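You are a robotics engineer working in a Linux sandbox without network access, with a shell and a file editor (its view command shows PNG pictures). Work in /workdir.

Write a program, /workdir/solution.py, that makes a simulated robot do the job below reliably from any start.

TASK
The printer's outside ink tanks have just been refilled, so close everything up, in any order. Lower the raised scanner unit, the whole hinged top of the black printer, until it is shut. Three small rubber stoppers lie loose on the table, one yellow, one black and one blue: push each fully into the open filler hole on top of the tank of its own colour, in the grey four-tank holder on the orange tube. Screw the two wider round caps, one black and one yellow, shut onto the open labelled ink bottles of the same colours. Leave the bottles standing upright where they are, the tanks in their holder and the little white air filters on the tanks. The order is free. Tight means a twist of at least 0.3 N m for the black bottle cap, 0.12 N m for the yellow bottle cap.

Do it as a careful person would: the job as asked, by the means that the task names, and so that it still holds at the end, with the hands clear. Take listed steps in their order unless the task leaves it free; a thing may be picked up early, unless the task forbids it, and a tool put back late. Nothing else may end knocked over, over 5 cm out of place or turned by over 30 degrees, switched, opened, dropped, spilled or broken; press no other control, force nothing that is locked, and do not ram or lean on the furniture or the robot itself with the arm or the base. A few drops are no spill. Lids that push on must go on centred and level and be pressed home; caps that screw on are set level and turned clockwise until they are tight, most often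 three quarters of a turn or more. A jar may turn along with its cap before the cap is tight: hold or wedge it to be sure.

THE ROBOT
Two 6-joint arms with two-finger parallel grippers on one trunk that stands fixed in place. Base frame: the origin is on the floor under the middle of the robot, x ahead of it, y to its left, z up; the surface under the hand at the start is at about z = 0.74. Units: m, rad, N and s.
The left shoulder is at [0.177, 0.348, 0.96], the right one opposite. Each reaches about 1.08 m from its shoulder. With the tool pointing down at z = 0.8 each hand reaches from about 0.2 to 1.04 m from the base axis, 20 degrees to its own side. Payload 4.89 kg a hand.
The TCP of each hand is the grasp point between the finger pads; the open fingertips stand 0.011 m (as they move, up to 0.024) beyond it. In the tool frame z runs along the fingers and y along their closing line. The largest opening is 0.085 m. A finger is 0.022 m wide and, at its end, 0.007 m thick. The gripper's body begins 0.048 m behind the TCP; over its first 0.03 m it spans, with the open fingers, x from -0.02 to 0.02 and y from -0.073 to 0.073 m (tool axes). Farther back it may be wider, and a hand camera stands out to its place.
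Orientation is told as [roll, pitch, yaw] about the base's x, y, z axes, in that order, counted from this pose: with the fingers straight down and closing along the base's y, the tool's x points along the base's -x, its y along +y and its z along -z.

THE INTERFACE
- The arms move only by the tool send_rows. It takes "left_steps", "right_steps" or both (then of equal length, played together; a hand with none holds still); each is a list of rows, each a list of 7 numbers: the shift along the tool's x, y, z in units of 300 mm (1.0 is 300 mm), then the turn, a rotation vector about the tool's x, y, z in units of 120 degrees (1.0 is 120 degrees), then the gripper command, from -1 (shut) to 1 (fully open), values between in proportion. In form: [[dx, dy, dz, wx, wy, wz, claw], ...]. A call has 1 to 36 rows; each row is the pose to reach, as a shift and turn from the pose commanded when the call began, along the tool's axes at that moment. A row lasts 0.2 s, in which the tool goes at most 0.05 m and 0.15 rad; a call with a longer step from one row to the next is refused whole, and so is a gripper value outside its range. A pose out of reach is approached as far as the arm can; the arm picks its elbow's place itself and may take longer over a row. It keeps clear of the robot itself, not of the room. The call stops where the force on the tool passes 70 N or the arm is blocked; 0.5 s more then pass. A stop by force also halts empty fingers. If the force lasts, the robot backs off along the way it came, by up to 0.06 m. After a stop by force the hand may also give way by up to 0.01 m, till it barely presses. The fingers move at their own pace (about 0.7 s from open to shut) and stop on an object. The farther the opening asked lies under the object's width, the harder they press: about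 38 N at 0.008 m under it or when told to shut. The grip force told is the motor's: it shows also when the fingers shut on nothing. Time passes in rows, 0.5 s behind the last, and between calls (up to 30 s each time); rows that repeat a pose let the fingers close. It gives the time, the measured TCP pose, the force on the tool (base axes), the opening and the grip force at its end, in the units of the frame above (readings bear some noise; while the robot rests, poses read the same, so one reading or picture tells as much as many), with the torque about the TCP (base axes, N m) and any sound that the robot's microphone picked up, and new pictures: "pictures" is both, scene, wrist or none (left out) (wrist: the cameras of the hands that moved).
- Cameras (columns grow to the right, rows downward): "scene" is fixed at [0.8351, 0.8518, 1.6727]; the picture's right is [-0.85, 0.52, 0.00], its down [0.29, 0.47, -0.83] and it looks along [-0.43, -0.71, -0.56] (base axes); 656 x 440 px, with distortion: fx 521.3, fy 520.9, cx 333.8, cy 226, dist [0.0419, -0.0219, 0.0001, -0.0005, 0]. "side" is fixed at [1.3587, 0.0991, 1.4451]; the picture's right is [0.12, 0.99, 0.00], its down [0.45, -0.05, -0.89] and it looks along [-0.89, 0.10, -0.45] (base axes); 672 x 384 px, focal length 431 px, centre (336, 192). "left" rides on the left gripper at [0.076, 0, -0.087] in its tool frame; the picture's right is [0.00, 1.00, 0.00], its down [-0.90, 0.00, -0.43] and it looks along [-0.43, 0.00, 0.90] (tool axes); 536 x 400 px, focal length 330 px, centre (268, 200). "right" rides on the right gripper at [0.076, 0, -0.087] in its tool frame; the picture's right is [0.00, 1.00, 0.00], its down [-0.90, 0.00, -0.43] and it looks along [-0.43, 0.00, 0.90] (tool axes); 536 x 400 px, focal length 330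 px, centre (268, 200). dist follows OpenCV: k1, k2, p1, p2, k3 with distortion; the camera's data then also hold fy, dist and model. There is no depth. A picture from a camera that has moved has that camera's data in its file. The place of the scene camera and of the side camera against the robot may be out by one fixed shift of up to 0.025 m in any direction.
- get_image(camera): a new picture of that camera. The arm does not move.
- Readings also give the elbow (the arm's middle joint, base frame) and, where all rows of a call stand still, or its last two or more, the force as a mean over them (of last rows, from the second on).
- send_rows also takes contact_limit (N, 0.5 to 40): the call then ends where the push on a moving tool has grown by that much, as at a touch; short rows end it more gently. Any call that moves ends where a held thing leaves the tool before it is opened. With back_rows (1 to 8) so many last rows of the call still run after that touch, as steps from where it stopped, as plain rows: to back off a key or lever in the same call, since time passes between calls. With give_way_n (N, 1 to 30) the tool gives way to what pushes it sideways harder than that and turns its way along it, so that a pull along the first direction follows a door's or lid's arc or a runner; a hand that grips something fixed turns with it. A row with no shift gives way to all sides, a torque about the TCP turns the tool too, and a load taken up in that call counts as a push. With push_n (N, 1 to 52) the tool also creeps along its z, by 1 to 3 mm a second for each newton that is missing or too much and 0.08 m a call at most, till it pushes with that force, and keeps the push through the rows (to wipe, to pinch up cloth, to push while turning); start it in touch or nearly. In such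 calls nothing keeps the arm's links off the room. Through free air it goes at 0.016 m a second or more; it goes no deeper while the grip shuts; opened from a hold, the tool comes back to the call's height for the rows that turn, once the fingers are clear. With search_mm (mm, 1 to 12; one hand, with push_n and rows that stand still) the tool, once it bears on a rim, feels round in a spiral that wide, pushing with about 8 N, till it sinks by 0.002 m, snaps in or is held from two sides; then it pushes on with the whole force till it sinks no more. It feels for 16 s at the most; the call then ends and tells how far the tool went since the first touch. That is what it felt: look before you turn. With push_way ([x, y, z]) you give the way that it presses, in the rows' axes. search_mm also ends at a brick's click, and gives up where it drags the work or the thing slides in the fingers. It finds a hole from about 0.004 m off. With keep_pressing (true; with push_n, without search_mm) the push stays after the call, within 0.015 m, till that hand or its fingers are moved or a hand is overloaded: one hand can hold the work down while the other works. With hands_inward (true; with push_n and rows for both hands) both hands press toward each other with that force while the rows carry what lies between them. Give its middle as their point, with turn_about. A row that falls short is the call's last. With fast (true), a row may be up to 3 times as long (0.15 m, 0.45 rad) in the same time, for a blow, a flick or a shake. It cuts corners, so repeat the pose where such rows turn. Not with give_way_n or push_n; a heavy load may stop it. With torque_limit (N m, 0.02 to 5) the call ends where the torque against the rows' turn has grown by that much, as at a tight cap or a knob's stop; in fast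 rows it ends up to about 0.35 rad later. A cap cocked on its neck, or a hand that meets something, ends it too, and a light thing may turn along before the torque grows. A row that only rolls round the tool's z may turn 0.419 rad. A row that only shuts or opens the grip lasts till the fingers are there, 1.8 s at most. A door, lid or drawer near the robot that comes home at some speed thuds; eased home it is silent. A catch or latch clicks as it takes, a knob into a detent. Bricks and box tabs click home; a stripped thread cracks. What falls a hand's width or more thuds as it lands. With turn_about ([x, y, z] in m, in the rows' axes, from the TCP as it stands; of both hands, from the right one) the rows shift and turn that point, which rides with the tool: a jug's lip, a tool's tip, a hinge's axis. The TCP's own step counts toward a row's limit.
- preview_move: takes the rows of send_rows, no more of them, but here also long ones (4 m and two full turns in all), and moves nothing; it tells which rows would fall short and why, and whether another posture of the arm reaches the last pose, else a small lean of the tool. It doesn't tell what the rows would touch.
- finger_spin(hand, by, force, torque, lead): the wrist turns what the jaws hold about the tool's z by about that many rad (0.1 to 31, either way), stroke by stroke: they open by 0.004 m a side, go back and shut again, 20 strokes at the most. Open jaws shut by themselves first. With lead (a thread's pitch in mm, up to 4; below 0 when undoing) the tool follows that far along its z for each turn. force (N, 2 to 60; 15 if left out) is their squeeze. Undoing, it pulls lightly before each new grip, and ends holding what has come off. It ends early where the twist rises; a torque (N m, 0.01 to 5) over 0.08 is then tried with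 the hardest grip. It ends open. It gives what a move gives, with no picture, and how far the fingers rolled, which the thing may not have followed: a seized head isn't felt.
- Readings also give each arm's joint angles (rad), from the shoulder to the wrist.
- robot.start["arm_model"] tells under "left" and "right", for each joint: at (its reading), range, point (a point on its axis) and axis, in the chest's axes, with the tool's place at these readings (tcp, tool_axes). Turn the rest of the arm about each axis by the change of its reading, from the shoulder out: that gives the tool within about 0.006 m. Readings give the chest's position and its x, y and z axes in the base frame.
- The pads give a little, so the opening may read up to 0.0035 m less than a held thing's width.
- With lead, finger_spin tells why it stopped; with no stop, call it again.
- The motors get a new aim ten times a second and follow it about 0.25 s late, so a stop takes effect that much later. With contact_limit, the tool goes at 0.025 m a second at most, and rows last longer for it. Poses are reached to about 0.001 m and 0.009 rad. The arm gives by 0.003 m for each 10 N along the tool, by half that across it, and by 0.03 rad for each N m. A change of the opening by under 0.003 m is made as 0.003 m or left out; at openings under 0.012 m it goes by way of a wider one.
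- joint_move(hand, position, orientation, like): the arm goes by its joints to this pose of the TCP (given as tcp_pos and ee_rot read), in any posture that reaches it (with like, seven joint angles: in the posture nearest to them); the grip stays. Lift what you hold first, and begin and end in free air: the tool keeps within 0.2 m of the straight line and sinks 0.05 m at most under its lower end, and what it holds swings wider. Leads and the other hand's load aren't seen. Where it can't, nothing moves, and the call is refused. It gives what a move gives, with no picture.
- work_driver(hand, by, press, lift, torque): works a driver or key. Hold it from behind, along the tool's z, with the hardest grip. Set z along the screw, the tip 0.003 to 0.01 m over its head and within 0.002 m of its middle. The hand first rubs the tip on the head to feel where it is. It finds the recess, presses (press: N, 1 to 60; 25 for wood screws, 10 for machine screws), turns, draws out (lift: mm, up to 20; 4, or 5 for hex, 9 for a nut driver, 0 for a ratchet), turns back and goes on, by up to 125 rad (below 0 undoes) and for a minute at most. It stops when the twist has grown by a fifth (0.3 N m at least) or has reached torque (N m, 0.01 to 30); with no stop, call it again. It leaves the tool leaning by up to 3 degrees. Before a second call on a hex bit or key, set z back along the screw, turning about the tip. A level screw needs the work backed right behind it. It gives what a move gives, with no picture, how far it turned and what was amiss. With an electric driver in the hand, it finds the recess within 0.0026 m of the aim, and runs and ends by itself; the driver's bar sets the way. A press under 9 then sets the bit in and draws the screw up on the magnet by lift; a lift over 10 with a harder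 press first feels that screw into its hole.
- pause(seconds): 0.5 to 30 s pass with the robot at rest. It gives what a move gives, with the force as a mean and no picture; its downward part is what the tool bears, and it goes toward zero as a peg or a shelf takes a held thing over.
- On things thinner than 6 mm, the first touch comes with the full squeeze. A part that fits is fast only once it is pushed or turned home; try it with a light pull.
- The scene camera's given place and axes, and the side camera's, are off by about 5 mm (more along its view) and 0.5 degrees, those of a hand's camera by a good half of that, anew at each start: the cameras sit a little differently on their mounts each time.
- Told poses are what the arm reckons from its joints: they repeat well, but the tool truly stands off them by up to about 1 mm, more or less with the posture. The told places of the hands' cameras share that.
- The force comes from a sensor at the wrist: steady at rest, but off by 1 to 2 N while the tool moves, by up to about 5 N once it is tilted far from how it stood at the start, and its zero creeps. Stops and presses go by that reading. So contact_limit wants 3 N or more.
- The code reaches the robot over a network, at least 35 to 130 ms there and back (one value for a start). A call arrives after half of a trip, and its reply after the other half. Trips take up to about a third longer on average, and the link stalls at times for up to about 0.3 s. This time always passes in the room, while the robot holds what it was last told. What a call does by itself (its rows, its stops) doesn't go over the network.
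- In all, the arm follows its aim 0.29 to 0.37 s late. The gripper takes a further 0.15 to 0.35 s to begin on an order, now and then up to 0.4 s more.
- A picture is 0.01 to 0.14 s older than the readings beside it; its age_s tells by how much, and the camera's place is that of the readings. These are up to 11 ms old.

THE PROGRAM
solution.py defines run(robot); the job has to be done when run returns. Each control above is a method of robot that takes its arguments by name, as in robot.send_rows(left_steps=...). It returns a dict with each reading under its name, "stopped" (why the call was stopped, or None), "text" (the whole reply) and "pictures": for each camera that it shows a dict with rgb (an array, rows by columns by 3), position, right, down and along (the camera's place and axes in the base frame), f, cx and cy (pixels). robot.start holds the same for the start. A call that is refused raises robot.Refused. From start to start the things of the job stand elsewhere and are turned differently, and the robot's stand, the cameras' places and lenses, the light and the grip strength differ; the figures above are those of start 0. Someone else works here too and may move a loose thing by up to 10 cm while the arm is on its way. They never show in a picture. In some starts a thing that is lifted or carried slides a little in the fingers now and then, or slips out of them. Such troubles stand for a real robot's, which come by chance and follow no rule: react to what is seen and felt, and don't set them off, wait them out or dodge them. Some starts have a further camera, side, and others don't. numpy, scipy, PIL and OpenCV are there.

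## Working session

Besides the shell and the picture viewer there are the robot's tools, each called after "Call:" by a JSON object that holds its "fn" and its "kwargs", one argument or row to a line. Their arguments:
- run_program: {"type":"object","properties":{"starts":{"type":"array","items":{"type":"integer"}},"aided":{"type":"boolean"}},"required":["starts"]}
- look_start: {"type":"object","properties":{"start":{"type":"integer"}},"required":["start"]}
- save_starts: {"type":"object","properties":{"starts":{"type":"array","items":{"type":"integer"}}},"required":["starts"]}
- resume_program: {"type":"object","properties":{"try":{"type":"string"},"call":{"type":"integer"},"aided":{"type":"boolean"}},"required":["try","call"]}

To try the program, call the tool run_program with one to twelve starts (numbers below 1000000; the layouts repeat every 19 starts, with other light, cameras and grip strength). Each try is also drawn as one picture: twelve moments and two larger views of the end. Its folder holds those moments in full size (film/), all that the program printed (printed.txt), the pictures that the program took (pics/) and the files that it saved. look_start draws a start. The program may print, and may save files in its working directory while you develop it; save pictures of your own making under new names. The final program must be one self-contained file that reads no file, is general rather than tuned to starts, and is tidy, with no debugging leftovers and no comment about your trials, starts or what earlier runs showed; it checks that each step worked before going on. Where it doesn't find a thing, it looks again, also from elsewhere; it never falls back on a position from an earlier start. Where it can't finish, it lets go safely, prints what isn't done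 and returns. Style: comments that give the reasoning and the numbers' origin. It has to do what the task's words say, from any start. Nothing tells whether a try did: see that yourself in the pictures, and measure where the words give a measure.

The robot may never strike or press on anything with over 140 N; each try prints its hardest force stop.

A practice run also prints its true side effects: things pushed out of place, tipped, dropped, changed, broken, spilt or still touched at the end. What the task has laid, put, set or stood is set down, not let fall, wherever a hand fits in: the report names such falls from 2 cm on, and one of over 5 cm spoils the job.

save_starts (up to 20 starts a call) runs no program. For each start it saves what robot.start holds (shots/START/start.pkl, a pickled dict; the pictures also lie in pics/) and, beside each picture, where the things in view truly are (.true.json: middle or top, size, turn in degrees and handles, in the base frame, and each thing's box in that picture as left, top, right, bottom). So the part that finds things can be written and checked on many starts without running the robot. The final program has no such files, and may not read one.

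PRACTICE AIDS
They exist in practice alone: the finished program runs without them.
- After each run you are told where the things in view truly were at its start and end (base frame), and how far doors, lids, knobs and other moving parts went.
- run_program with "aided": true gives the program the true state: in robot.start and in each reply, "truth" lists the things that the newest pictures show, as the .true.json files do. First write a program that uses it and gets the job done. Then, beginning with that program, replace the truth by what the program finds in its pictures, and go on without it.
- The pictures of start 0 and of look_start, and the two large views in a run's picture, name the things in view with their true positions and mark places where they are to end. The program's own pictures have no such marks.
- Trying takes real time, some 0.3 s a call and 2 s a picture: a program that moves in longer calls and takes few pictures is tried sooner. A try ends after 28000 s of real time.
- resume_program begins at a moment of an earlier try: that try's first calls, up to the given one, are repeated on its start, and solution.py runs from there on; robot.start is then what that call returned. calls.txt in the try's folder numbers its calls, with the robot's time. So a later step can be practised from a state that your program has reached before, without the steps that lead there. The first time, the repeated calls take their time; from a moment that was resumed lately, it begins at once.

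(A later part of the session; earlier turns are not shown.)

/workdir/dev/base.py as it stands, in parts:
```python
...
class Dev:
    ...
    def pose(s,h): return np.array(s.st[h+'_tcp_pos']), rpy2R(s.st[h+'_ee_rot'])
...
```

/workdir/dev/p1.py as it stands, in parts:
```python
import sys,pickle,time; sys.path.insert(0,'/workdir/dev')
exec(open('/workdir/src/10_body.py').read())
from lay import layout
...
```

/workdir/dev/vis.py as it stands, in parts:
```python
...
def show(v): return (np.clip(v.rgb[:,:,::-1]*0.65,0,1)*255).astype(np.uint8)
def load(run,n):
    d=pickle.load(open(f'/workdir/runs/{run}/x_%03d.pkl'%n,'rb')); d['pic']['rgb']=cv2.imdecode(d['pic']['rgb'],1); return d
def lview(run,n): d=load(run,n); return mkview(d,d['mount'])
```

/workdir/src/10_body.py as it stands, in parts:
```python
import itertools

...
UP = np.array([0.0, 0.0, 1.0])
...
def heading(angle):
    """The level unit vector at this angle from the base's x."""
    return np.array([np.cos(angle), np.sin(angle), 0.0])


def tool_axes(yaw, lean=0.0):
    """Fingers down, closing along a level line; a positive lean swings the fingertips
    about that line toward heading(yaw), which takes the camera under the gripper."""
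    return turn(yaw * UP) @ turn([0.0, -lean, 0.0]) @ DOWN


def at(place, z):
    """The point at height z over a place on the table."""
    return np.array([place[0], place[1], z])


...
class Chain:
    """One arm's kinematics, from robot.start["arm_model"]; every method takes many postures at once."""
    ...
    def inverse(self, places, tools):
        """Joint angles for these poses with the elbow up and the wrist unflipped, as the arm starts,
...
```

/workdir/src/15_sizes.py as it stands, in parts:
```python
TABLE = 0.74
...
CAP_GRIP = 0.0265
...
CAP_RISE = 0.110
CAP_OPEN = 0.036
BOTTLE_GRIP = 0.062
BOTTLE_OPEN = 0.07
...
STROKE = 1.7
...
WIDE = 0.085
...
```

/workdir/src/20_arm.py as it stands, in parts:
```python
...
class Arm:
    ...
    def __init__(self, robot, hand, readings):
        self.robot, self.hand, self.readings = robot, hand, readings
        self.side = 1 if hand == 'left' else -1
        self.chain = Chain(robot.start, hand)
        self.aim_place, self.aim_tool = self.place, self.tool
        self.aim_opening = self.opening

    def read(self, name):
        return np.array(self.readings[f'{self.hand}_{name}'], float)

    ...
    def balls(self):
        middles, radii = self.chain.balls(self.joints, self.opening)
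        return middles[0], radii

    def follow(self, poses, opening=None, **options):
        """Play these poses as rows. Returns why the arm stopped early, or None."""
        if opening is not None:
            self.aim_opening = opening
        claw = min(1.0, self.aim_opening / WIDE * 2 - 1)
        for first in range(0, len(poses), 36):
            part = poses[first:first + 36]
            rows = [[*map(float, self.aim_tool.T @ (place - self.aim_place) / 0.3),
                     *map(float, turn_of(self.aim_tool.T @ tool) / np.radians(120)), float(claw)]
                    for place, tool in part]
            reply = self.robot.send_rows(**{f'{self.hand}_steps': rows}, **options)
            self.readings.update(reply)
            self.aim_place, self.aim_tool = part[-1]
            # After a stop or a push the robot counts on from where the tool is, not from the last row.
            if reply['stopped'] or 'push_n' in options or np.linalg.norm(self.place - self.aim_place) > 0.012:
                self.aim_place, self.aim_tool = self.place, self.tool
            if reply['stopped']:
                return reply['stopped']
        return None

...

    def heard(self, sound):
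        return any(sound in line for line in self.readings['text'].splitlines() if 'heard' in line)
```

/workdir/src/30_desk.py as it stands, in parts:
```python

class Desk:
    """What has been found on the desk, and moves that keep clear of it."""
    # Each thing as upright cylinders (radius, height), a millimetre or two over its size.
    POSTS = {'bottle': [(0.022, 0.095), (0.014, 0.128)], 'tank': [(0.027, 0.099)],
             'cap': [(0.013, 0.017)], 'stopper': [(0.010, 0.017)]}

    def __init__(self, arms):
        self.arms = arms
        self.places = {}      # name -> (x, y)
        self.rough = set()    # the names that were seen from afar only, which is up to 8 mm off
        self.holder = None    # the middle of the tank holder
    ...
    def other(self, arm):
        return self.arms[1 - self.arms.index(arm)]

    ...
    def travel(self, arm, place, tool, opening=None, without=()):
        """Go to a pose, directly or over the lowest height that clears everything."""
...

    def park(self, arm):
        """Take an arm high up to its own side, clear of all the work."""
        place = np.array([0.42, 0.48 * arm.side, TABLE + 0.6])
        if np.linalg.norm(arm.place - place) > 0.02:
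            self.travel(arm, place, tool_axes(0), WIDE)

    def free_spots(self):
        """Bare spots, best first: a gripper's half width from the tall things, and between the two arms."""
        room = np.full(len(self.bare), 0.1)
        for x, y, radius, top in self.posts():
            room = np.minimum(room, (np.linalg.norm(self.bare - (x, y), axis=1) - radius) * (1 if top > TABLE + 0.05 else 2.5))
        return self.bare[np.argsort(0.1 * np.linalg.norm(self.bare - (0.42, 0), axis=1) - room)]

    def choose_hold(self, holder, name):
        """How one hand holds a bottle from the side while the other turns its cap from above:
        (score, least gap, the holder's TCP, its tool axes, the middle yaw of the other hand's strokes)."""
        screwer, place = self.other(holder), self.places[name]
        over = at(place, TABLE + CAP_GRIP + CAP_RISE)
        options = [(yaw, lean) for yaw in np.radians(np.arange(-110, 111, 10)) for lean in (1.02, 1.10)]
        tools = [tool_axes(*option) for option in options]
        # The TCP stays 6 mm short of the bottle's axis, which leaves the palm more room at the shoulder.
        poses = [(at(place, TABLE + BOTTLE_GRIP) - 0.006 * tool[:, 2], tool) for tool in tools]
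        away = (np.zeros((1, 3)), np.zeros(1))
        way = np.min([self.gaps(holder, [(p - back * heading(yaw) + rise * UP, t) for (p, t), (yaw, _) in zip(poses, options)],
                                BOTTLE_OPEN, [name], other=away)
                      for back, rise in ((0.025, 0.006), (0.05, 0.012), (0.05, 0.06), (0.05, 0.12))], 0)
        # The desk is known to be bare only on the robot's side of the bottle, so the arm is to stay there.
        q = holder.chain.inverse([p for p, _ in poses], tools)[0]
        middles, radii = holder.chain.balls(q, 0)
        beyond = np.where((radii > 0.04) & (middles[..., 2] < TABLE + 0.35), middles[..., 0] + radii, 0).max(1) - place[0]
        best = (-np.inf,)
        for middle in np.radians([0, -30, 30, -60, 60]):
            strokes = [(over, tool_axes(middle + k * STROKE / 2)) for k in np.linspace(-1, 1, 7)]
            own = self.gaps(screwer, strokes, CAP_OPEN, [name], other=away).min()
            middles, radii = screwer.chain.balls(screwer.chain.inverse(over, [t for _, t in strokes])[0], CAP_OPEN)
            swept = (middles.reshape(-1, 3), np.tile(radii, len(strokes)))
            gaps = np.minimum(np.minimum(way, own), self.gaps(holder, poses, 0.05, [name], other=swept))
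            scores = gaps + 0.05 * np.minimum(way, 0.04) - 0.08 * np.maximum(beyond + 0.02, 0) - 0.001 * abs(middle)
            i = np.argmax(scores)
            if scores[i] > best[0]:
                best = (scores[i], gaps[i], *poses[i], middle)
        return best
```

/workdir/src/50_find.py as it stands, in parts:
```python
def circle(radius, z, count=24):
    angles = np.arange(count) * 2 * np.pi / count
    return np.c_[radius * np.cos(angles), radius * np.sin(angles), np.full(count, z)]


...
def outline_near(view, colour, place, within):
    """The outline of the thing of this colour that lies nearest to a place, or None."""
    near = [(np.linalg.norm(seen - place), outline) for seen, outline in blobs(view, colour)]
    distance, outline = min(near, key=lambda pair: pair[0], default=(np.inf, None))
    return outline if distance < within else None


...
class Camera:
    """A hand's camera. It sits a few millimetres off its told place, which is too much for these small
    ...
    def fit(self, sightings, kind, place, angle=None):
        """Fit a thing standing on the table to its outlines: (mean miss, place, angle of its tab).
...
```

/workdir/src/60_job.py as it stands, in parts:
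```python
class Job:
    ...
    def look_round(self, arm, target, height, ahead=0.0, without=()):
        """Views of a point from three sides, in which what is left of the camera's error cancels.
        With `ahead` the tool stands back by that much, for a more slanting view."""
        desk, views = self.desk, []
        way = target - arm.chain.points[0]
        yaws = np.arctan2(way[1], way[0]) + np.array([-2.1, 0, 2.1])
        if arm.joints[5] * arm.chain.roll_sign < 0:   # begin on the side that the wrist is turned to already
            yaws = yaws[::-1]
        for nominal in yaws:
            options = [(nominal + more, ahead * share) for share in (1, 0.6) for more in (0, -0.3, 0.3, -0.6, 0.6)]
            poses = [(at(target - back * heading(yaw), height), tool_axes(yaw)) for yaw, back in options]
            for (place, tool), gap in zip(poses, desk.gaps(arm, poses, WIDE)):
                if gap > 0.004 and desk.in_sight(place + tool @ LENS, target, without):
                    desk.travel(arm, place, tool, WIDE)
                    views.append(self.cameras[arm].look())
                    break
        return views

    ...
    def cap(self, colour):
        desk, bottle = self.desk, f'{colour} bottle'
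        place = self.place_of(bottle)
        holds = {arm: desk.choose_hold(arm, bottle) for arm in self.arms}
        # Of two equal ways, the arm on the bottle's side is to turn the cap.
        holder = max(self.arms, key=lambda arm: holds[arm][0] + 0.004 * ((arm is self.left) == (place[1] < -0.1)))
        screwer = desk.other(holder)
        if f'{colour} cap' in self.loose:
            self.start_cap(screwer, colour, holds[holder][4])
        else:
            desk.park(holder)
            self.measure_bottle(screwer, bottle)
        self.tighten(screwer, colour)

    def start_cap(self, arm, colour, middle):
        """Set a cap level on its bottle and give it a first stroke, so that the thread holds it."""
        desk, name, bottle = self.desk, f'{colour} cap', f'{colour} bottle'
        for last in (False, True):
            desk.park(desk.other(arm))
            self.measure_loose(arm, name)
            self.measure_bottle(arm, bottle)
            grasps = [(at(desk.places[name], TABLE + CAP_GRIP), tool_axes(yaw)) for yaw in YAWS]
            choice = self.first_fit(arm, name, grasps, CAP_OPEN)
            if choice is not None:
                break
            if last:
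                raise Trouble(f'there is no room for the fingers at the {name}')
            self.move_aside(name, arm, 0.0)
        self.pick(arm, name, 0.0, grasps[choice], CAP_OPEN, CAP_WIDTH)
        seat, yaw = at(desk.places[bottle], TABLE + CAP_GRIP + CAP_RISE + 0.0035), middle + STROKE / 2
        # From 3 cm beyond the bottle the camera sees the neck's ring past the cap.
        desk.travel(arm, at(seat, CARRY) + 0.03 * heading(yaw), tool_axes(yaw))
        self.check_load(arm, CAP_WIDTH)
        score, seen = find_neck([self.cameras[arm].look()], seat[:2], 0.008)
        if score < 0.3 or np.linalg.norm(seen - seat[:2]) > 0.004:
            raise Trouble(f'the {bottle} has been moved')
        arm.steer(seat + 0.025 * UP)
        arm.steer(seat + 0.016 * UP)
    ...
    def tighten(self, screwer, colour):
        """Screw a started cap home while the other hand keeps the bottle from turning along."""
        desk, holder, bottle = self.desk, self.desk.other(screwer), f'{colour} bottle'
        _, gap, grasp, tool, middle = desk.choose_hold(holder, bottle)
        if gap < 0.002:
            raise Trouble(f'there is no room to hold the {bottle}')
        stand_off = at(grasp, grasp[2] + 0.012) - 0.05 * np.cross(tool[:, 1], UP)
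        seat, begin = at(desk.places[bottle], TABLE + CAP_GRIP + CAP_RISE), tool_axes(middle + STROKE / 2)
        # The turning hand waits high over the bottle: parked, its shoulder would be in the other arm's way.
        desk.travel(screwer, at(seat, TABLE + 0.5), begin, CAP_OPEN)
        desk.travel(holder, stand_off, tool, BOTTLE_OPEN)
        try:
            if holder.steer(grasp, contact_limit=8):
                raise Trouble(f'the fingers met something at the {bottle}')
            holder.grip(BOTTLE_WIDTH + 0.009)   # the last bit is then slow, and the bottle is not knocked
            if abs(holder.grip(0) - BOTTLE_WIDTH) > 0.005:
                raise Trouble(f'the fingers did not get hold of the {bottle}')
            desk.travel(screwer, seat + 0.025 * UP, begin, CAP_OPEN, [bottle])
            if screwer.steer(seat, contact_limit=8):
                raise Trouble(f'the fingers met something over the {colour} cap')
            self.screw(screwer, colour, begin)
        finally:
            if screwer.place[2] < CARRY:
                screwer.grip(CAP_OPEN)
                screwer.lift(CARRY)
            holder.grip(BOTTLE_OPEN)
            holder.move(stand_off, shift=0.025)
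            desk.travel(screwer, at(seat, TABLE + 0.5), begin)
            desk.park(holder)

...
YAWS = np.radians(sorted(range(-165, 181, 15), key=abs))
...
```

```bash
cd /workdir && cat dev/mock.py mock.sh dev/why.py dev/why2.py dev/hook.py build.sh; cat dev/vis.py; cat dev/v2.py
```

```text
exec(open('/workdir/dev/vis.py').read())
from lay import layout
class Refused(Exception): pass
class Mock:
    Refused=Refused
    def __init__(s,k,seed=None):
        s.start=pickle.load(open(f'/workdir/shots/{k}/start.pkl','rb')); T=layout(k); c=s.c=T['cyan tank stopper'][:2]+[0.2,0.02]
        s.P={n+' stopper':T[n+' tank stopper'][:2] for n in ('black','yellow','cyan')}; s.P['black cap']=c+[-0.2,-0.2]; s.P['yellow cap']=c+[-0.22,0.18]
        s.A={'cyan stopper':-0.785,'black stopper':-2.356,'yellow stopper':2.356}
        s.B={n+' bottle':T[n+' ink bottle'][:2] for n in ('black','yellow')}
        if seed is not None:
            g=np.random.default_rng(seed)
            for n in s.P:
                for i in range(100):
                    p=s.P[n]+heading(g.uniform(0,6.28))[:2]*g.uniform(0.02,0.1)
                    if p[0]>c[0]-0.30 and np.abs(p-c).max()>0.075 and all(np.linalg.norm(p-b)>0.045 for b in s.B.values()) and all(np.linalg.norm(p-o)>0.035 for m,o in s.P.items() if m!=n): s.P[n]=p; break
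                if n in s.A: s.A[n]=g.uniform(-3.14,3.14)
        s.ch={h:Chain(s.start,h) for h in HANDS}; s.rd={k:v for k,v in s.start.items() if k!='pictures'}; s.held={h:None for h in HANDS}; s.t=0; s.pics=0; s.turned={}; s.notes=[]; s.done=set()
        s.pose={h:(np.array(s.rd[h+'_tcp_pos']),Rotation.from_euler('xyz',s.rd[h+'_ee_rot']).as_matrix()@DOWN) for h in HANDS}; s.q={h:np.array(s.rd[h+'_joint angles'])[Chain.USED] for h in HANDS}
    def send_rows(s,left_steps=None,right_steps=None,**k):
        h='left' if left_steps else 'right'; rows=np.array(left_steps or right_steps); p0,R0=s.pose[h]; stopped=None
        ps=p0+rows[:,:3]*0.3@R0.T; Rs=R0@turn(rows[:,3:6]*np.radians(120))
        dp=np.linalg.norm(np.diff(np.r_[[p0],ps],axis=0),axis=1); dR=turn_of(np.r_[[R0],Rs[:-1]].transpose(0,2,1)@Rs)
        pure=(dp<1e-5)&(np.abs(dR[:,:2]).max(1)<1e-4)
        if len(rows)>36 or dp.max()>0.05 or (np.linalg.norm(dR,axis=1)>np.where(pure,0.419,0.15)).any(): raise Refused(f'step {dp.max()} {np.linalg.norm(dR,axis=1).max()}')
        s.t+=0.6+(max(0.2*len(rows),dp.sum()/0.025) if 'contact_limit' in k else 0.2*len(rows))
        held=s.held[h]; p,R=ps[-1].copy(),Rs[-1]
        if 'contact_limit' in k:
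            floor=0
            near_t=np.abs(p[:2]-s.c).max()<0.04; near_b=any(np.linalg.norm(p[:2]-b)<0.003 for b in s.B.values())
            if p[0]>s.c[0]+0.15: floor=0.965
            elif held and held[0] in s.P: floor=0.8503 if near_t else 0.8805 if near_b else held[1]
            elif near_t: floor=0.8565
            if p[2]<floor: p[2]=floor; stopped='force'
        q,room=s.ch[h].inverse(ps,Rs); jump=np.abs(np.diff(np.r_[[s.q[h]],q],axis=0)).max()
        if room.min()<0 or jump>0.6: s.notes.append(f'{h} room {room.min():.2f} jump {jump:.2f} to {p.round(2)}')
        s.q[h]=q[-1]; s.pose[h]=(p,R); op=(rows[-1,6]+1)/2*0.085; tz=0
        if held and op>held[2]+0.002:
            n=held[0]; s.held[h]=None
            if n in s.P:
                s.P[n]=(p+R@held[3])[:2]; d=R@held[4]; s.A[n]=np.arctan2(d[1],d[0])
                if p[2]>0.82: del s.P[n]
        elif not held and op<0.001:
            for n,x in list(s.P.items())+list(s.B.items()):
                if np.linalg.norm(x-p[:2])<0.008 and p[2]<(0.78 if n in s.P else 0.885):
                    w=0.0235 if 'cap' in n or p[2]>0.86 else 0.0405 if 'bottle' in n else 0.0037 if np.linalg.norm(x-p[:2])>0.003 else 0.0175
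                    s.held[h]=(n,p[2],w,R.T@(at(x,p[2])-p),R.T@heading(s.A.get(n,0)))
        elif held and held[0] in s.B and p[2]>0.86:
            s.turned[held[0]]=s.turned.get(held[0],0)+dR[:,2].sum(); tz=max(0,s.turned[held[0]]-2.9)*1.4
            if 'torque_limit' in k and tz>0: R=R@turn(-tz/1.4*UP); s.pose[h]=(p,R); s.turned[held[0]]=2.9; tz=0; stopped='torque'; s.q[h]=s.ch[h].inverse(p,R)[0][0]
        if s.held[h]: op=s.held[h][2]
        q=s.q[h]; s.rd.update({h+'_tcp_pos':p,h+'_ee_rot':Rotation.from_matrix(R@DOWN).as_euler('xyz'),h+'_opening':op,h+'_joint angles':[*q[:2],0,*q[2:]],h+'_wrist_torque':[0,0,tz],'stopped':stopped,'text':'','clock':s.t})
        return dict(s.rd)
def look(c): M.pics+=1; return c.arm
Camera.look=look
def fit(c,si,kind,place,angle=None):
    n=min(M.P,key=lambda n:np.linalg.norm(M.P[n]-place)); c.trained=True
    if angle is None and len(si)<3: M.notes.append(f'{n}: {len(si)} views')
    return 0.0003,M.P[n].copy(),M.A.get(n,0)
Camera.fit=fit
find_holder=lambda v:(0.6,M.c+0.002,0.0)
bottle_places=lambda v,c:[M.B[c+' bottle']+0.002]
loose_things=lambda v,c:[(n.split()[1],p+0.002) for n,p in M.P.items() if n.startswith(c)]
def bare_spots(v):
    g=level_grid((0.42,0),(0.16,0.3),0.01,0)[...,:2].reshape(-1,2); return g[(g[:,0]>M.c[0]-0.29)&(g[:,0]<M.c[0]-0.12)]
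outline_near=lambda *a:1
def find_hole(v,c,*a):
    if len(v)==2 and c=='black': M.notes.append('tanks 2 views')
    return 0.6,M.c+tank_corner(c,0)
def find_neck(v,near,*a):
    if len(v)==2: M.notes.append('neck 2 views')
    return 0.7,min(M.B.values(),key=lambda b:np.linalg.norm(b-near))
find_name_plate=lambda v:at(M.c+(0.284,0.275),1.087) if len(v)>1 else None
_ma=Job.move_aside
def ma(s,n,*a): M.notes.append('aside '+n); return _ma(s,n,*a)
Job.move_aside=ma
if __name__=='__main__':
    ks=eval(sys.argv[1]); seed=int(sys.argv[2]) if len(sys.argv)>2 else None
    for k in ks:
        M=Mock(k,None if seed is None else seed*100+k); t0=time.time(); print(k,end=': ')
        _p=print; out=[]; print=lambda *a:out.append(' '.join(map(str,a))); run(M); print=_p
        print('t %.0f pics %d cpu %.0f'%(M.t,M.pics,time.time()-t0),list(dict.fromkeys(out)),list(dict.fromkeys(M.notes)),flush=True)
export OMP_NUM_THREADS=1 OPENBLAS_NUM_THREADS=1; (python dev/mock.py "range(0,19,2)" $1 > /tmp/a.txt 2>&1 &  python dev/mock.py "range(1,19,2)" $1 > /tmp/b.txt 2>&1; wait); cat /tmp/a.txt /tmp/b.txt | cut -c1-500 | sed "s/\['All done.'\]/ok/"
import sys
src=open('/workdir/dev/mock.py').read().split("if __name__")[0]; exec(src)
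_g=Desk.gaps
def why(d,arm,pose,opening,without=()):
    q,room=arm.chain.inverse([pose[0]],[pose[1]]); m,r=arm.chain.balls(q,opening); m=m[0]; ob,orad=d.other(arm).balls()
    gb=np.linalg.norm(m[:,None]-ob,axis=2)-r[:,None]-orad; i=np.unravel_index(gb.argmin(),gb.shape)
    bk=np.max([d.holder[0]+0.07-m[:,0],m[:,2]-TABLE-0.47,0.135-np.linalg.norm(m[:,:2]-d.holder,axis=1)],0)-r
    po=[gap_to_posts(m[j][None,None],r[j:j+1],d.posts(without))[0] for j in range(len(r))]
    print('   why',arm.hand,pose[0].round(3),'q',q[0].round(2),'room %.2f'%room[0],'other %.3f'%gb.min(),i,m[i[0]].round(2),'back %.3f'%bk.min(),bk.argmin(),(m[bk.argmin()]-at(d.holder,0)).round(3),'posts %.3f'%min(po),np.argmin(po),'floor %.3f'%((m[:,2]-r).min()-TABLE))
_t=Desk.travel
def travel(d,arm,place,tool,opening=None,without=()):
    try: _t(d,arm,place,tool,opening,without)
    except Trouble as e:
        print(e); why(d,arm,(arm.aim_place,arm.aim_tool),arm.opening,without); why(d,arm,(np.array(place),tool),opening or arm.opening,without); raise SystemExit
Desk.travel=travel
_r=Desk.room_above
def ra(d,arm,poses,opening,without):
    r=_r(d,arm,poses,opening,without)
    if without is TANKS and r.max()<0.002:
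        for p in poses: why(d,arm,p,opening,without); why(d,arm,(p[0]+0.15*UP,p[1]),opening,without)
        raise SystemExit
    return r
Desk.room_above=ra
for k in eval(sys.argv[1]):
    M=Mock(k,int(sys.argv[2])*100+k if len(sys.argv)>2 else None); print(k)
    try: run(M)
    except SystemExit: pass
src=open('/workdir/dev/mock.py').read().split("if __name__")[0]; exec(src)
for k in range(19):
    M=Mock(k); J=Job(M); J.survey(); D=J.desk; D.rough=set()
    for n in ('black','yellow','cyan'): del D.places[n+' stopper']
    print(k,end=' ')
    for col in ('black','yellow'):
        del D.places[col+' cap']
        for a in J.arms:
            b=D.choose_hold(a,col+' bottle'); z=b[3][:,2]
            print('|',col[0],a.hand[0],'%.0f %.0f az%.0f m%.0f'%(b[0]*1e3,b[1]*1e3,np.degrees(np.arctan2(z[1],z[0])),np.degrees(b[4])),end=' ')
    print(M.B['black bottle'],M.B['yellow bottle'])


import pickle, traceback, time, sys
np.set_printoptions(precision=4,suppress=True,linewidth=220)
TN={'cyan stopper':'cyan tank stopper','yellow stopper':'yellow tank stopper','black stopper':'black tank stopper','black cap':'black bottle cap','yellow cap':'yellow bottle cap',
 'black bottle':'black ink bottle','yellow bottle':'yellow ink bottle','cyan tank':'cyan ink tank','yellow tank':'yellow ink tank','black tank':'black ink tank','magenta tank':'magenta ink tank'}
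class G: T={}; n=0; calls=0; job=None; log=open('log.txt','w'); views=[]
def P(*a): print('%6.1f #%d'%(G.job.left.readings['clock'],G.calls),*a,file=G.log,flush=True)
def mm(v): return (np.asarray(v)*1000).round(1).tolist()
def err(name):
    t=G.T.get(TN[name]); p=G.job.desk.places.get(name)
    return (name,None if p is None else p.round(4).tolist(),'err',mm(p-t['centre'][:2]) if t and p is not None else '')
def wrap(owner,name,after,before=None):
    f=owner[name] if isinstance(owner,dict) else getattr(owner,name)
    def g(*a,**k):
        if before: before(*a,**k)
        r=f(*a,**k)
        if after: after(r,*a,**k)
        return r
    if isinstance(owner,dict): owner[name]=g
    else: setattr(owner,name,g)
def setjob(r,s,robot):
    G.job=s
    for t in robot.start.get('truth',[]): G.T[t['name']]=t
    def pic(o,camera):
        G.calls+=1
        for t in o.get('truth',[]):
            old=G.T.get(t['name'])
            if old and 'filter' not in t['name'] and np.linalg.norm(np.subtract(old['centre'],t['centre']))>0.004: P('   (true)',t['name'],t['centre'],'tilt',t.get('tilt'),t.get('foot_top_z'))
            G.T[t['name']]=t
        a=s.arms[HANDS.index(camera)]; G.n+=1
        pickle.dump(dict(pic={k:(cv2.imencode('.png',v)[1] if k=='rgb' else v) for k,v in o['pictures'][camera].items()},st={k:v for k,v in a.readings.items() if k not in('pictures','arm_model')},truth=o.get('truth'),mount=s.cameras[a].mount),open('x_%03d.pkl'%G.calls,'wb'))
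        for arm,(name,*_) in s.loads.items():
            t=[t for t in o.get('truth',[]) if t['name']==TN[name]]
            if t: P('   in hand',name,mm(arm.tool.T@(t[0]['centre']-arm.place)),'tilt',t[0].get('tilt'))
    wrap(robot,'get_image',pic)
    def sent(o,**k): G.calls+=1
    wrap(robot,'send_rows',sent)
wrap(Job,'__init__',setjob)
wrap(Job,'survey',lambda r,s:P('survey',{n:(err(n)[3] or err(n)[1]) for n in s.desk.places if 'tank' not in n or 'cyan' in n},round(s.desk.holder_turn,3)))
wrap(Job,'measure_loose',lambda r,s,a,n:P('measured',a.hand,*err(n),'tab %.0f'%np.degrees(r),'mount',mm(s.cameras[a].mount)))
wrap(Job,'measure_tanks',lambda r,s:P('tanks',[err(n)[3] or err(n)[1] for n in TANKS],'turn %.3f'%s.desk.holder_turn,G.holes[-4:]))
wrap(Job,'measure_bottle',lambda r,s,a,n:P('bottle',a.hand,*err(n)))
wrap(Camera,'fit',lambda r,s,si,k,p,a=None:P('  fit',len(si),'miss %.2f'%(r[0]*1000),'shift',mm(r[1]-p)))
G.holes=[]
def hole(r,v,c,near,*a):
    G.holes.append(round(float(r[0]),2))
    if len(v)==1: P('  hole %.2f'%r[0],mm(r[1]-near))
wrap(globals(),'find_hole',hole)
wrap(globals(),'find_neck',lambda r,v,near,w,step=0:step or P('  neck',len(v),'%.2f'%r[0],mm(r[1]-near)))
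wrap(globals(),'find_name_plate',lambda r,v:P('  plate',r))
for n in ('plug','cap','shut_scanner','move_aside','set_down','recover','tighten','pick'): wrap(Job,n,None,lambda s,*a,n=n:P(n.upper(),*[getattr(x,'hand',x) for x in a if isinstance(x,(str,Arm))]))
def followed(r,a,poses,opening=None,**k):
    heard=[l for l in a.readings['text'].split('\n') if 'heard' in l]
    if k or r or heard: P('    ',a.hand[0],k,a.place,'yaw %.2f'%a.read('ee_rot')[2],'F',a.force,'Tz',a.torque[2],'op',a.opening,(r or '')[:60],*heard)
    elif sys._getframe(3).f_code.co_name=='screw' and len(poses)>3 and a.opening<0.03: P('       yaw %.2f Tz %.2f'%(a.read('ee_rot')[2],a.torque[2]),a.force)
wrap(Arm,'follow',followed)
wrap(Arm,'grip',lambda r,a,o:P('     grip',a.hand[0],o,'->',r,a.place,a.force))
def trouble(s,*a): P('TROUBLE',*a)
Trouble.__init__=trouble
_run=run
def run(robot):
    t=time.time()
    try: _run(robot)
    except Exception: traceback.print_exc(file=G.log); G.log.flush(); print(traceback.format_exc()[-600:])
    P('end; real %.0f s, cpu %.0f s, %d pictures'%(time.time()-t,time.process_time(),G.n))
#!/bin/bash
cd /workdir; cat src/*.py > solution.py; [ "$1" = dev ] && cat dev/hook.py >> solution.py; python -m py_compile solution.py && wc -l solution.py
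import sys,pickle,time,types,glob; sys.path.insert(0,'/workdir/dev')
for f in sorted(glob.glob('/workdir/src/*.py')): exec(open(f).read())
np.set_printoptions(precision=4,suppress=True,linewidth=200)
RUNS=[1,4,6,8,9,12,13,16,17,18]
import functools
@functools.cache
def meta(k): return pickle.load(open(f'/workdir/runs/010_start{k}/meta.pkl','rb'))
def mkview(d,mount=np.zeros(6)):
    st=d['st']; p=d['pic']
    h=min(HANDS,key=lambda h:np.linalg.norm(np.array(st[h+'_tcp_pos'])-p['position']))
    return View(p,np.array(st[h+'_tcp_pos']),Rotation.from_euler('xyz',st[h+'_ee_rot']).as_matrix()@DOWN,st[h+'_opening'],mount)
def view(k,t,mount=np.zeros(6)): return mkview(pickle.load(open(f'/workdir/runs/010_start{k}/x_{t}.pkl','rb')),mount)
def show(v): return (np.clip(v.rgb[:,:,::-1]*0.65,0,1)*255).astype(np.uint8)
def load(run,n):
    d=pickle.load(open(f'/workdir/runs/{run}/x_%03d.pkl'%n,'rb')); d['pic']['rgb']=cv2.imdecode(d['pic']['rgb'],1); return d
def lview(run,n): d=load(run,n); return mkview(d,d['mount'])
exec(open('/workdir/dev/vis.py').read())
for k in RUNS:
    m=meta(k); c=m['c']; V=[view(k,t) for t in ('s0','s2','s3','s1')]; t0=time.time()
    s,p,a=find_holder(V); print(k,'tanks %.2f'%s,((p-c)*1000).round(),np.degrees(a).round(),'bare',len(bare_spots(V)))
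    for col in ('black','yellow'):
        print('   bottle',col,[((p-m['T'][col+' ink bottle'][:2])*1000).round().astype(int).tolist() for p in bottle_places(V,col)[:5] if np.linalg.norm(p-c)>0.055],end='')
    print()
    for col in ('black','yellow','cyan'): print('   ',col,[(kd[0],((p-c)*1000).round().astype(int).tolist()) for kd,p in loose_things(V,col) if 0.2<p[0]<c[0]+0.07])
print(time.time()-t0)
```

```bash
cd /workdir && python - <<'E'
import re
p='src/30_desk.py'; s=open(p).read()
old=s[s.index("    def park(self, arm):"):s.index("    def free_spots")]
new='''    def park(self, arm):
        """Take an arm high up to its own side, clear of all the work."""
        if np.linalg.norm(arm.place - arm.home) > 0.02:
            self.travel(arm, arm.home, tool_axes(0), WIDE)

'''
s=s.replace(old,new)
old=s[s.index("    def choose_hold"):]
new='''    def choose_hold(self, holder, name):
        """How this hand best holds a bottle from the side while the other turns its cap from above."""
        screwer, place = self.other(holder), self.places[name]
        over = at(place, TABLE + CAP_GRIP + CAP_RISE)
        options = [(yaw, lean) for yaw in np.radians(np.arange(-110, 111, 10)) for lean in (1.02, 1.10)]
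        tools = [tool_axes(*option) for option in options]
        # The TCP stays 6 mm short of the bottle's axis, which leaves the palm more room at the shoulder.
        poses = [(at(place, TABLE + BOTTLE_GRIP) - 0.006 * tool[:, 2], tool) for tool in tools]
        # While the holding hand comes in, the other waits at home or, if its shoulder is in the way
        # there, high over the bottle.
        waits, ways = [screwer.home, at(place, TABLE + 0.5)], []
        for wait in waits:
            waiting = screwer.balls_at([(wait, tool_axes(0))], WIDE)
            ways.append(np.min([self.gaps(holder, [(p - back * heading(yaw) + rise * UP, t) for (p, t), (yaw, _) in zip(poses, options)],
                                          BOTTLE_OPEN, [name], other=waiting)
                                for back, rise in ((0.025, 0.006), (0.05, 0.012), (0.05, 0.06), (0.05, 0.12))], 0))
            if self.gaps(screwer, [(wait, tool_axes(0))], WIDE, other=holder.balls_at([(holder.home, tool_axes(0))], WIDE))[0] < 0.01:
                ways[-1][:] = -1
        way = np.max(ways, 0)
        # The desk is known to be bare only on the robot's side of the bottle, so the arm is to stay there.
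        middles, radii = holder.chain.balls(holder.chain.inverse([p for p, _ in poses], tools)[0], 0)
        beyond = np.where((radii > 0.04) & (middles[..., 2] < TABLE + 0.35), middles[..., 0] + radii, 0).max(1) - place[0]
        holds = []
        for middle in np.radians([0, -30, 30, -60, 60]):
            strokes = [(over, tool_axes(middle + k * STROKE / 2)) for k in np.linspace(-1, 1, 7)]
            looks = [(at(place, TABLE + 0.24), tool) for _, tool in strokes]
            own = self.gaps(screwer, strokes + looks, CAP_OPEN, [name], other=(np.zeros((1, 3)), np.zeros(1))).min()
            gaps = np.minimum(np.minimum(way, own), self.gaps(holder, poses, 0.05, [name], other=screwer.balls_at(strokes, CAP_OPEN)))
            scores = gaps + 0.05 * np.minimum(way, 0.04) - 0.08 * np.maximum(beyond + 0.02, 0) - 0.001 * abs(middle)
            i = np.argmax(scores)
            holds.append(Hold(scores[i], gaps[i], *poses[i], middle + STROKE / 2, waits[int(ways[1][i] > ways[0][i] + 0.001)]))
        return max(holds, key=lambda hold: hold.score)
'''
s=s.replace(old,new)
s=s.replace('''

class Desk:''','''

# A plan for two hands at a bottle: the least gap that it leaves, the holding hand's TCP and tool axes,
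# the yaw at which the turning hand begins each stroke, and where that hand waits.
Hold = collections.namedtuple('Hold', 'score gap place tool yaw wait')


class Desk:''',1)
open(p,'w').write(s)

p='src/10_body.py'; s=open(p).read()
s=s.replace("import itertools","import collections\nimport itertools")
open(p,'w').write(s)

p='src/20_arm.py'; s=open(p).read()
s=s.replace("        self.chain = Chain(robot.start, hand)\n","        self.home = np.array([0.42, 0.48 * self.side, TABLE + 0.6])\n        self.chain = Chain(robot.start, hand)\n")
s=s.replace('''    def follow(self''','''    def balls_at(self, poses, opening):
        """The room that the arm takes up in all of these poses together."""
        q = self.chain.inverse([pose[0] for pose in poses], [pose[1] for pose in poses])[0]
        middles, radii = self.chain.balls(q, opening)
        return middles.reshape(-1, 3), np.tile(radii, len(poses))

    def follow(self''')
s=s[:s.index("\n    def heard")]
open(p,'w').write(s)

p='src/60_job.py'; s=open(p).read()
s=s.replace('''        # Of two equal ways, the arm on the bottle's side is to turn the cap.
        holder = max(self.arms, key=lambda arm: holds[arm][0] + 0.004 * ((arm is self.left) == (place[1] < -0.1)))
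''','''        # Of two equal ways, the arm on the bottle's side is to hold it: its elbow then stays out of the way.
        holder = max(self.arms, key=lambda arm: holds[arm].score + 0.01 * arm.side * place[1])
''')
s=s.replace("self.start_cap(screwer, colour, holds[holder][4])","self.start_cap(screwer, colour, holds[holder].yaw)")
s=s.replace("def start_cap(self, arm, colour, middle):","def start_cap(self, arm, colour, yaw):")
s=s.replace("grasps = [(at(desk.places[name], TABLE + CAP_GRIP), tool_axes(yaw)) for yaw in YAWS]","grasps = [(at(desk.places[name], TABLE + CAP_GRIP), tool_axes(angle)) for angle in YAWS]")
s=s.replace("seat, yaw = at(desk.places[bottle], TABLE + CAP_GRIP + CAP_RISE + 0.0035), middle + STROKE / 2","seat = at(desk.places[bottle], TABLE + CAP_GRIP + CAP_RISE + 0.0035)")
s=s.replace('''        _, gap, grasp, tool, middle = desk.choose_hold(holder, bottle)
''','''        _, gap, grasp, tool, yaw, wait = desk.choose_hold(holder, bottle)
''')
s=s.replace("tool_axes(middle + STROKE / 2)\n        # The turning hand waits high over the bottle: parked, its shoulder would be in the other arm's way.\n        desk.travel(screwer, at(seat, TABLE + 0.5), begin, CAP_OPEN)","tool_axes(yaw)\n        desk.travel(screwer, wait, tool_axes(0), CAP_OPEN)")
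s=s.replace("            desk.travel(screwer, at(seat, TABLE + 0.5), begin)\n","            desk.travel(screwer, wait, tool_axes(0))\n")
open(p,'w').write(s)
E
time bash mock.sh
```

```text
0: t 360 pics 49 cpu 3 ok []
2: t 399 pics 59 cpu 3 ok ['aside yellow stopper']
4: t 363 pics 49 cpu 3 ok []
6: t 408 pics 59 cpu 3 ok ['aside cyan stopper']
8: t 429 pics 66 cpu 3 ok ['aside black stopper', 'aside yellow stopper']
10: t 356 pics 49 cpu 3 ok []
12: t 359 pics 49 cpu 3 ok []
14: t 364 pics 49 cpu 3 ok []
16: t 389 pics 59 cpu 3 ok ['aside yellow stopper']
18: t 364 pics 49 cpu 3 ok []
1: t 366 pics 49 cpu 4 ok []
3: t 360 pics 49 cpu 4 ok []
5: t 356 pics 49 cpu 4 ok []
7: t 355 pics 49 cpu 3 ok []
9: t 361 pics 49 cpu 3 ok []
11: t 359 pics 49 cpu 3 ok []
13: t 389 pics 59 cpu 3 ok ['aside yellow stopper']
15: t 361 pics 49 cpu 3 ok []
17: t 386 pics 56 cpu 3 ok ['aside yellow cap']
real	0m30.984s
user	0m56.111s
sys	0m1.598s
```

```bash
cd /workdir && for s in 1 2 3; do bash mock.sh $s | grep -v "ok \[\]" | cut -c1-330; echo; done
```

```text
4: t 321 pics 53 cpu 4 ['the yellow cap: the yellow cap is not to be seen', 'Not done: the yellow cap'] []
6: t 409 pics 57 cpu 3 ok ['aside cyan stopper']
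16: t 432 pics 66 cpu 3 ok ['aside cyan stopper', 'aside black stopper']
18: t 439 pics 65 cpu 4 ['the blue stopper: the left hand has no free way to [ 0.238 -0.181  0.9  ]', 'All done.'] ['aside black stopper']
3: t 410 pics 56 cpu 4 ok ['aside yellow stopper']
5: t 390 pics 56 cpu 4 ok ['aside yellow cap']
17: t 408 pics 59 cpu 4 ok ['aside yellow stopper']

0: t 404 pics 59 cpu 3 ok ['aside yellow stopper']
2: t 407 pics 59 cpu 3 ok ['aside cyan stopper']
8: t 399 pics 59 cpu 3 ok ['aside black stopper']
12: t 390 pics 56 cpu 3 ok ['aside black cap']
14: t 395 pics 56 cpu 3 ok ['aside black stopper']
18: t 409 pics 55 cpu 3 ok ['black cap: 2 views', 'aside black cap']
13: t 387 pics 56 cpu 5 ok ['aside black cap']

0: t 434 pics 69 cpu 4 ok ['aside black stopper', 'aside yellow stopper']
6: t 398 pics 56 cpu 3 ok ['aside black stopper']
8: t 455 pics 65 cpu 3 ok ['aside cyan stopper', 'yellow cap: 2 views', 'aside yellow cap']
16: t 391 pics 59 cpu 3 ok ['aside yellow stopper']
18: t 406 pics 59 cpu 4 ok ['aside black cap']
1: t 364 pics 48 cpu 3 ok ['yellow stopper: 2 views']
3: t 403 pics 56 cpu 4 ok ['aside cyan stopper']
5: t 426 pics 63 cpu 4 ok ['aside black cap', 'aside yellow cap']
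11: t 394 pics 56 cpu 3 ok ['aside black stopper']
15: t 425 pics 63 cpu 3 ['the black stopper: the left hand has no free way to [ 0.58 -0.08  0.94]', 'All done.'] []
```

```bash
cd /workdir && export OMP_NUM_THREADS=1; python dev/v2.py 2>&1 | cut -c1-200; ls runs/016_start0 | head -30; grep -n "fit\|measured\|TROUBLE" runs/016_start0/log.txt | head -40
```

```text
1 tanks 0.62 [-2. -6.] 0.0 bare 1675
   bottle black [[-3, -1], [299, 267]]   bottle yellow [[3, -6]]
    black [('s', [-142, -83]), ('c', [-202, -202]), ('s', [69, 209]), ('s', [45, -293]), ('s', [-198, -33]), ('s', [-41, -21]), ('s', [19, 31]), ('c', [-209, 884])]
    yellow [('s', [-161, 46]), ('c', [-220, 175]), ('s', [-98, 882])]
    cyan [('s', [-201, -24]), ('s', [68, 251]), ('s', [64, 277]), ('c', [-172, 890])]
4 tanks 0.59 [0. 0.] 0.0 bare 1619
   bottle black [[0, -4], [88, -226], [238, 736], [164, 16]]   bottle yellow [[0, -1]]
    black [('s', [-142, -80]), ('c', [-202, -201]), ('s', [-72, 21]), ('s', [65, 245]), ('s', [67, 225]), ('s', [20, 36]), ('s', [68, 211]), ('s', [12, 550])]
    yellow [('c', [-221, 180]), ('s', [-161, 49]), ('s', [63, 352]), ('s', [63, 338])]
    cyan [('s', [-202, -20]), ('s', [65, 287]), ('s', [66, 268]), ('s', [66, 253])]
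6 tanks 0.64 [-2.  0.] 0.0 bare 1333
   bottle black [[0, -1], [156, 161]]   bottle yellow [[-3, 1]]
    black [('s', [-142, -79]), ('c', [-202, -199]), ('s', [-39, -286]), ('s', [17, -33]), ('s', [-40, 24]), ('s', [68, 223]), ('c', [-214, 892])]
    yellow [('s', [-162, 52]), ('c', [-222, 182]), ('s', [68, 369]), ('s', [-103, 890]), ('s', [-251, 49])]
    cyan [('s', [-202, -19]), ('s', [68, 259]), ('s', [70, 284]), ('c', [-177, 898])]
8 tanks 0.69 [-2. -4.] 0.0 bare 1606
   bottle black [[-2, -3]]   bottle yellow [[-2, -2]]
    black [('s', [-142, -83]), ('c', [-202, -202]), ('s', [65, 235]), ('s', [57, -282]), ('s', [-221, 169]), ('s', [-62, 6]), ('s', [66, 217])]
    yellow [('c', [-222, 178]), ('s', [-163, 48]), ('s', [61, 350]), ('s', [-129, -1])]
    cyan [('s', [-203, -22]), ('s', [64, 277]), ('s', [64, 259])]
9 tanks 0.60 [-4.  2.] 0.0 bare 1420
   bottle black [[-3, 7], [289, 179]]   bottle yellow [[-1, -2]]
    black [('s', [-143, -76]), ('c', [-202, -196]), ('s', [15, 36]), ('s', [18, -490]), ('s', [69, 219]), ('c', [-213, 885]), ('s', [-87, 132]), ('s', [-73, 17])]
    yellow [('s', [-162, 53]), ('c', [-221, 181]), ('s', [65, 338]), ('c', [-37, 17]), ('s', [65, 371]), ('s', [28, 553]), ('s', [-102, 883])]
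    cyan [('s', [-203, -16]), ('s', [66, 287]), ('s', [67, 261]), ('c', [-176, 892])]
12 tanks 0.58 [-0. -2.] 0.0 bare 1098
   bottle black [[3, -2]]   bottle yellow [[-4, 0]]
    black [('s', [-141, -79]), ('c', [-200, -199]), ('s', [9, 41]), ('s', [66, 225]), ('c', [-221, 890])]
    yellow [('s', [-162, 51]), ('c', [-223, 181]), ('s', [62, 344]), ('s', [-31, 11]), ('s', [-82, 407]), ('s', [27, 559]), ('s', [-110, 888])]
    cyan [('s', [-201, -19]), ('s', [65, 260]), ('c', [-185, 896])]
13 tanks 0.63 [ 2. -2.] 0.0 bare 1256
   bottle black [[4, -1], [260, 871], [310, 55]]   bottle yellow [[4, -1]]
    black [('s', [-138, -80]), ('c', [-196, -200]), ('s', [19, 38]), ('s', [18, -39]), ('s', [53, -292]), ('s', [70, 222]), ('s', [-118, -213]), ('c', [-212, 884])]
    yellow [('s', [-157, 50]), ('c', [-217, 179]), ('s', [67, 341]), ('s', [68, 361]), ('s', [-102, 883]), ('s', [-98, 29])]
    cyan [('s', [-197, -21]), ('c', [-176, 891])]
16 tanks 0.57 [ 2. -2.] 0.0 bare 1103
   bottle black [[0, 2], [128, 882]]   bottle yellow [[0, 2]]
    black [('s', [-140, -77]), ('c', [-200, -197]), ('s', [-144, 95]), ('s', [-118, -210]), ('c', [-214, 892]), ('s', [19, 38])]
    yellow [('s', [-160, 53]), ('c', [-220, 182]), ('s', [-32, 18]), ('s', [33, 560]), ('s', [-103, 891]), ('s', [-144, 109])]
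    cyan [('s', [-201, -17]), ('c', [-177, 899]), ('c', [14, 563])]
17 tanks 0.62 [-4.  2.] 0.0 bare 1641
   bottle black [[-3, 2]]   bottle yellow [[-2, 3]]
    black [('s', [-144, -76]), ('c', [-203, -197]), ('s', [64, 224]), ('s', [48, 47]), ('s', [55, -276]), ('s', [63, 246]), ('s', [-79, 24]), ('s', [14, 45])]
    yellow [('s', [-163, 54]), ('c', [-220, 183]), ('s', [60, 348]), ('s', [-42, 11])]
    cyan [('s', [-203, -16]), ('s', [63, 266]), ('s', [61, 289])]
18 tanks 0.63 [0. 0.] 0.0 bare 1547
   bottle black [[0, -3]]   bottle yellow [[1, 3]]
    black [('s', [-141, -81]), ('c', [-201, -201]), ('s', [67, 231]), ('s', [14, 548]), ('c', [50, -294]), ('s', [-37, -26]), ('c', [-38, 16]), ('s', [22, 37]), ('s', [-102, -158]), ('s', [70, 211])]
    yellow [('s', [-160, 50]), ('c', [-219, 181]), ('s', [64, 358]), ('s', [-38, 8]), ('c', [38, 695]), ('s', [-97, 894]), ('s', [66, 338])]
    cyan [('s', [-201, -21]), ('s', [66, 273]), ('c', [42, 589]), ('s', [68, 254])]
1.5320422649383545
calls.txt
film
film.png
log.txt
pics
printed.txt
solution.py
x_003.pkl
x_005.pkl
x_008.pkl
x_010.pkl
x_013.pkl
x_016.pkl
x_018.pkl
x_021.pkl
x_023.pkl
x_026.pkl
x_028.pkl
x_030.pkl
x_034.pkl
x_036.pkl
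x_039.pkl
x_041.pkl
x_044.pkl
x_047.pkl
x_049.pkl
x_052.pkl
x_054.pkl
x_056.pkl
x_058.pkl
6:  22.7 #13 TROUBLE the left hand has no free way to [ 0.328 -0.052  0.9  ]
30:  47.9 #31 TROUBLE the left hand did not get to [ 0.458 -0.109  0.9  ]: None
35:  70.3 #44 TROUBLE the left hand has no free way to [0.368 0.019 0.9  ]
51:  94.4 #60   fit 3 miss 1.99 shift [3.5, -0.6]
52:  94.4 #60 TROUBLE what was taken for the black cap has another shape
68: 119.3 #74 TROUBLE the left hand has no free way to [0.309 0.15  0.9  ]
78: 165.1 #96 TROUBLE the left hand has no free way to [ 0.328 -0.051  0.9  ]
94: 193.4 #114 TROUBLE the left hand did not get to [ 0.458 -0.11   0.9  ]: None
110: 216.7 #127 TROUBLE the left hand has no free way to [0.368 0.019 0.9  ]
114: 240.6 #143   fit 3 miss 1.93 shift [2.6, 0.8]
115: 240.6 #143 TROUBLE what was taken for the black cap has another shape
131: 268.9 #160   fit 3 miss 0.32 shift [2.8, 1.5]
132: 268.9 #160 measured right yellow cap [0.3105, 0.1512] err [0.5, 1.2] tab 8 mount [0.3, 1.7, -1.5, -2.1, 0.5, -0.5]
151: 280.8 #168   fit 1 miss 0.62 shift [-0.0, 0.0]
166: 308.9 #183 TROUBLE the left hand did not get to [0.383 0.112 0.817]: None
183: 329.1 #195 TROUBLE the left hand has no free way to [ 0.328 -0.049  0.9  ]
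191: 352.8 #213 TROUBLE the left hand did not get to [ 0.458 -0.108  0.9  ]: None
199: 375.9 #226 TROUBLE the left hand has no free way to [0.367 0.021 0.9  ]
223: 398.5 #242   fit 3 miss 1.93 shift [3.5, -2.7]
224: 398.5 #242 TROUBLE what was taken for the black cap has another shape
228: 422.2 #256 TROUBLE the left hand has no free way to [0.43 0.14 0.96]
236: 441.9 #268 TROUBLE the left hand has no free way to [ 0.328 -0.05   0.9  ]
260: 468.0 #286 TROUBLE the left hand did not get to [ 0.458 -0.108  0.9  ]: None
265: 489.4 #299 TROUBLE the left hand has no free way to [0.368 0.021 0.9  ]
281: 513.6 #315   fit 3 miss 2.05 shift [3.7, -3.0]
282: 513.6 #315 TROUBLE what was taken for the black cap has another shape
298: 538.1 #329 TROUBLE the left hand has no free way to [0.43  0.142 0.96 ]
```

```bash
cd /workdir && cat > dev/v3.py <<'E'
exec(open('/workdir/dev/vis.py').read())
class A: pass
for ns,col in (((56,58,60),'black'),((139,141,143),'black'),((156,158,160),'yellow')):
    V=[lview('016_start0',n) for n in ns]; T={t['name']:t for n in ns for t in load('016_start0',n)['truth']}
    c=np.array(T[col+' bottle cap']['centre'][:2])
    si=[(v,outline_near(v,col,c,0.02)) for v in V]; cam=Camera(A()); r=cam.fit(si,'cap',c+0.002); print(col,r[0]*1e3,(r[1]-c)*1e3,cam.mount*1e3)
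    ims=[]
    for v,o in si:
        u=o.mean(0).astype(int); im=cv2.resize(show(v)[u[1]-40:u[1]+40,u[0]-40:u[0]+40],None,fx=4,fy=4,interpolation=cv2.INTER_CUBIC)
        for p in o: cv2.circle(im,tuple(((p-u+40.5)*4).astype(int).tolist()),1,(0,0,255),-1)
        ims.append(im)
    cv2.imwrite(f'v/t{ns[0]}.png',np.hstack(ims))
cv2.imwrite('v/t.png',np.vstack([cv2.imread(f'v/t{n}.png') for n in (56,156)]))
E
python dev/v3.py; ls dev
```

```text
black 0.2022850839000363 [0.5436 0.6774] [ 0.3327  1.7025 -1.4595 -1.7176  0.2508 -0.5009]
black 0.17101450566723822 [0.5815 0.8086] [ 0.3259  1.6942 -1.618  -1.765   0.2313 -0.5174]
yellow 0.3152221057954199 [0.4967 1.1601] [ 0.2833  1.7253 -1.5149 -2.0955  0.4801 -0.5364]
a1.py
a2.py
a3.py
a4.py
a5.py
base.py
c2.py
c3.py
crop.py
e1.py
e2.py
e3.py
e4.py
e5.py
e6.py
e7.py
ev.py
h.py
hook.py
kin.py
lay.py
lg.py
m1.py
m2.py
m3.py
m4.py
m5.py
mock.py
mounts.pkl
p1.py
p2.py
q.py
rect.py
sheet.py
v1.py
v2.py
v3.py
v4.py
v5.py
v6.py
v7.py
v8.py
v9.py
vis.py
why.py
why2.py
```

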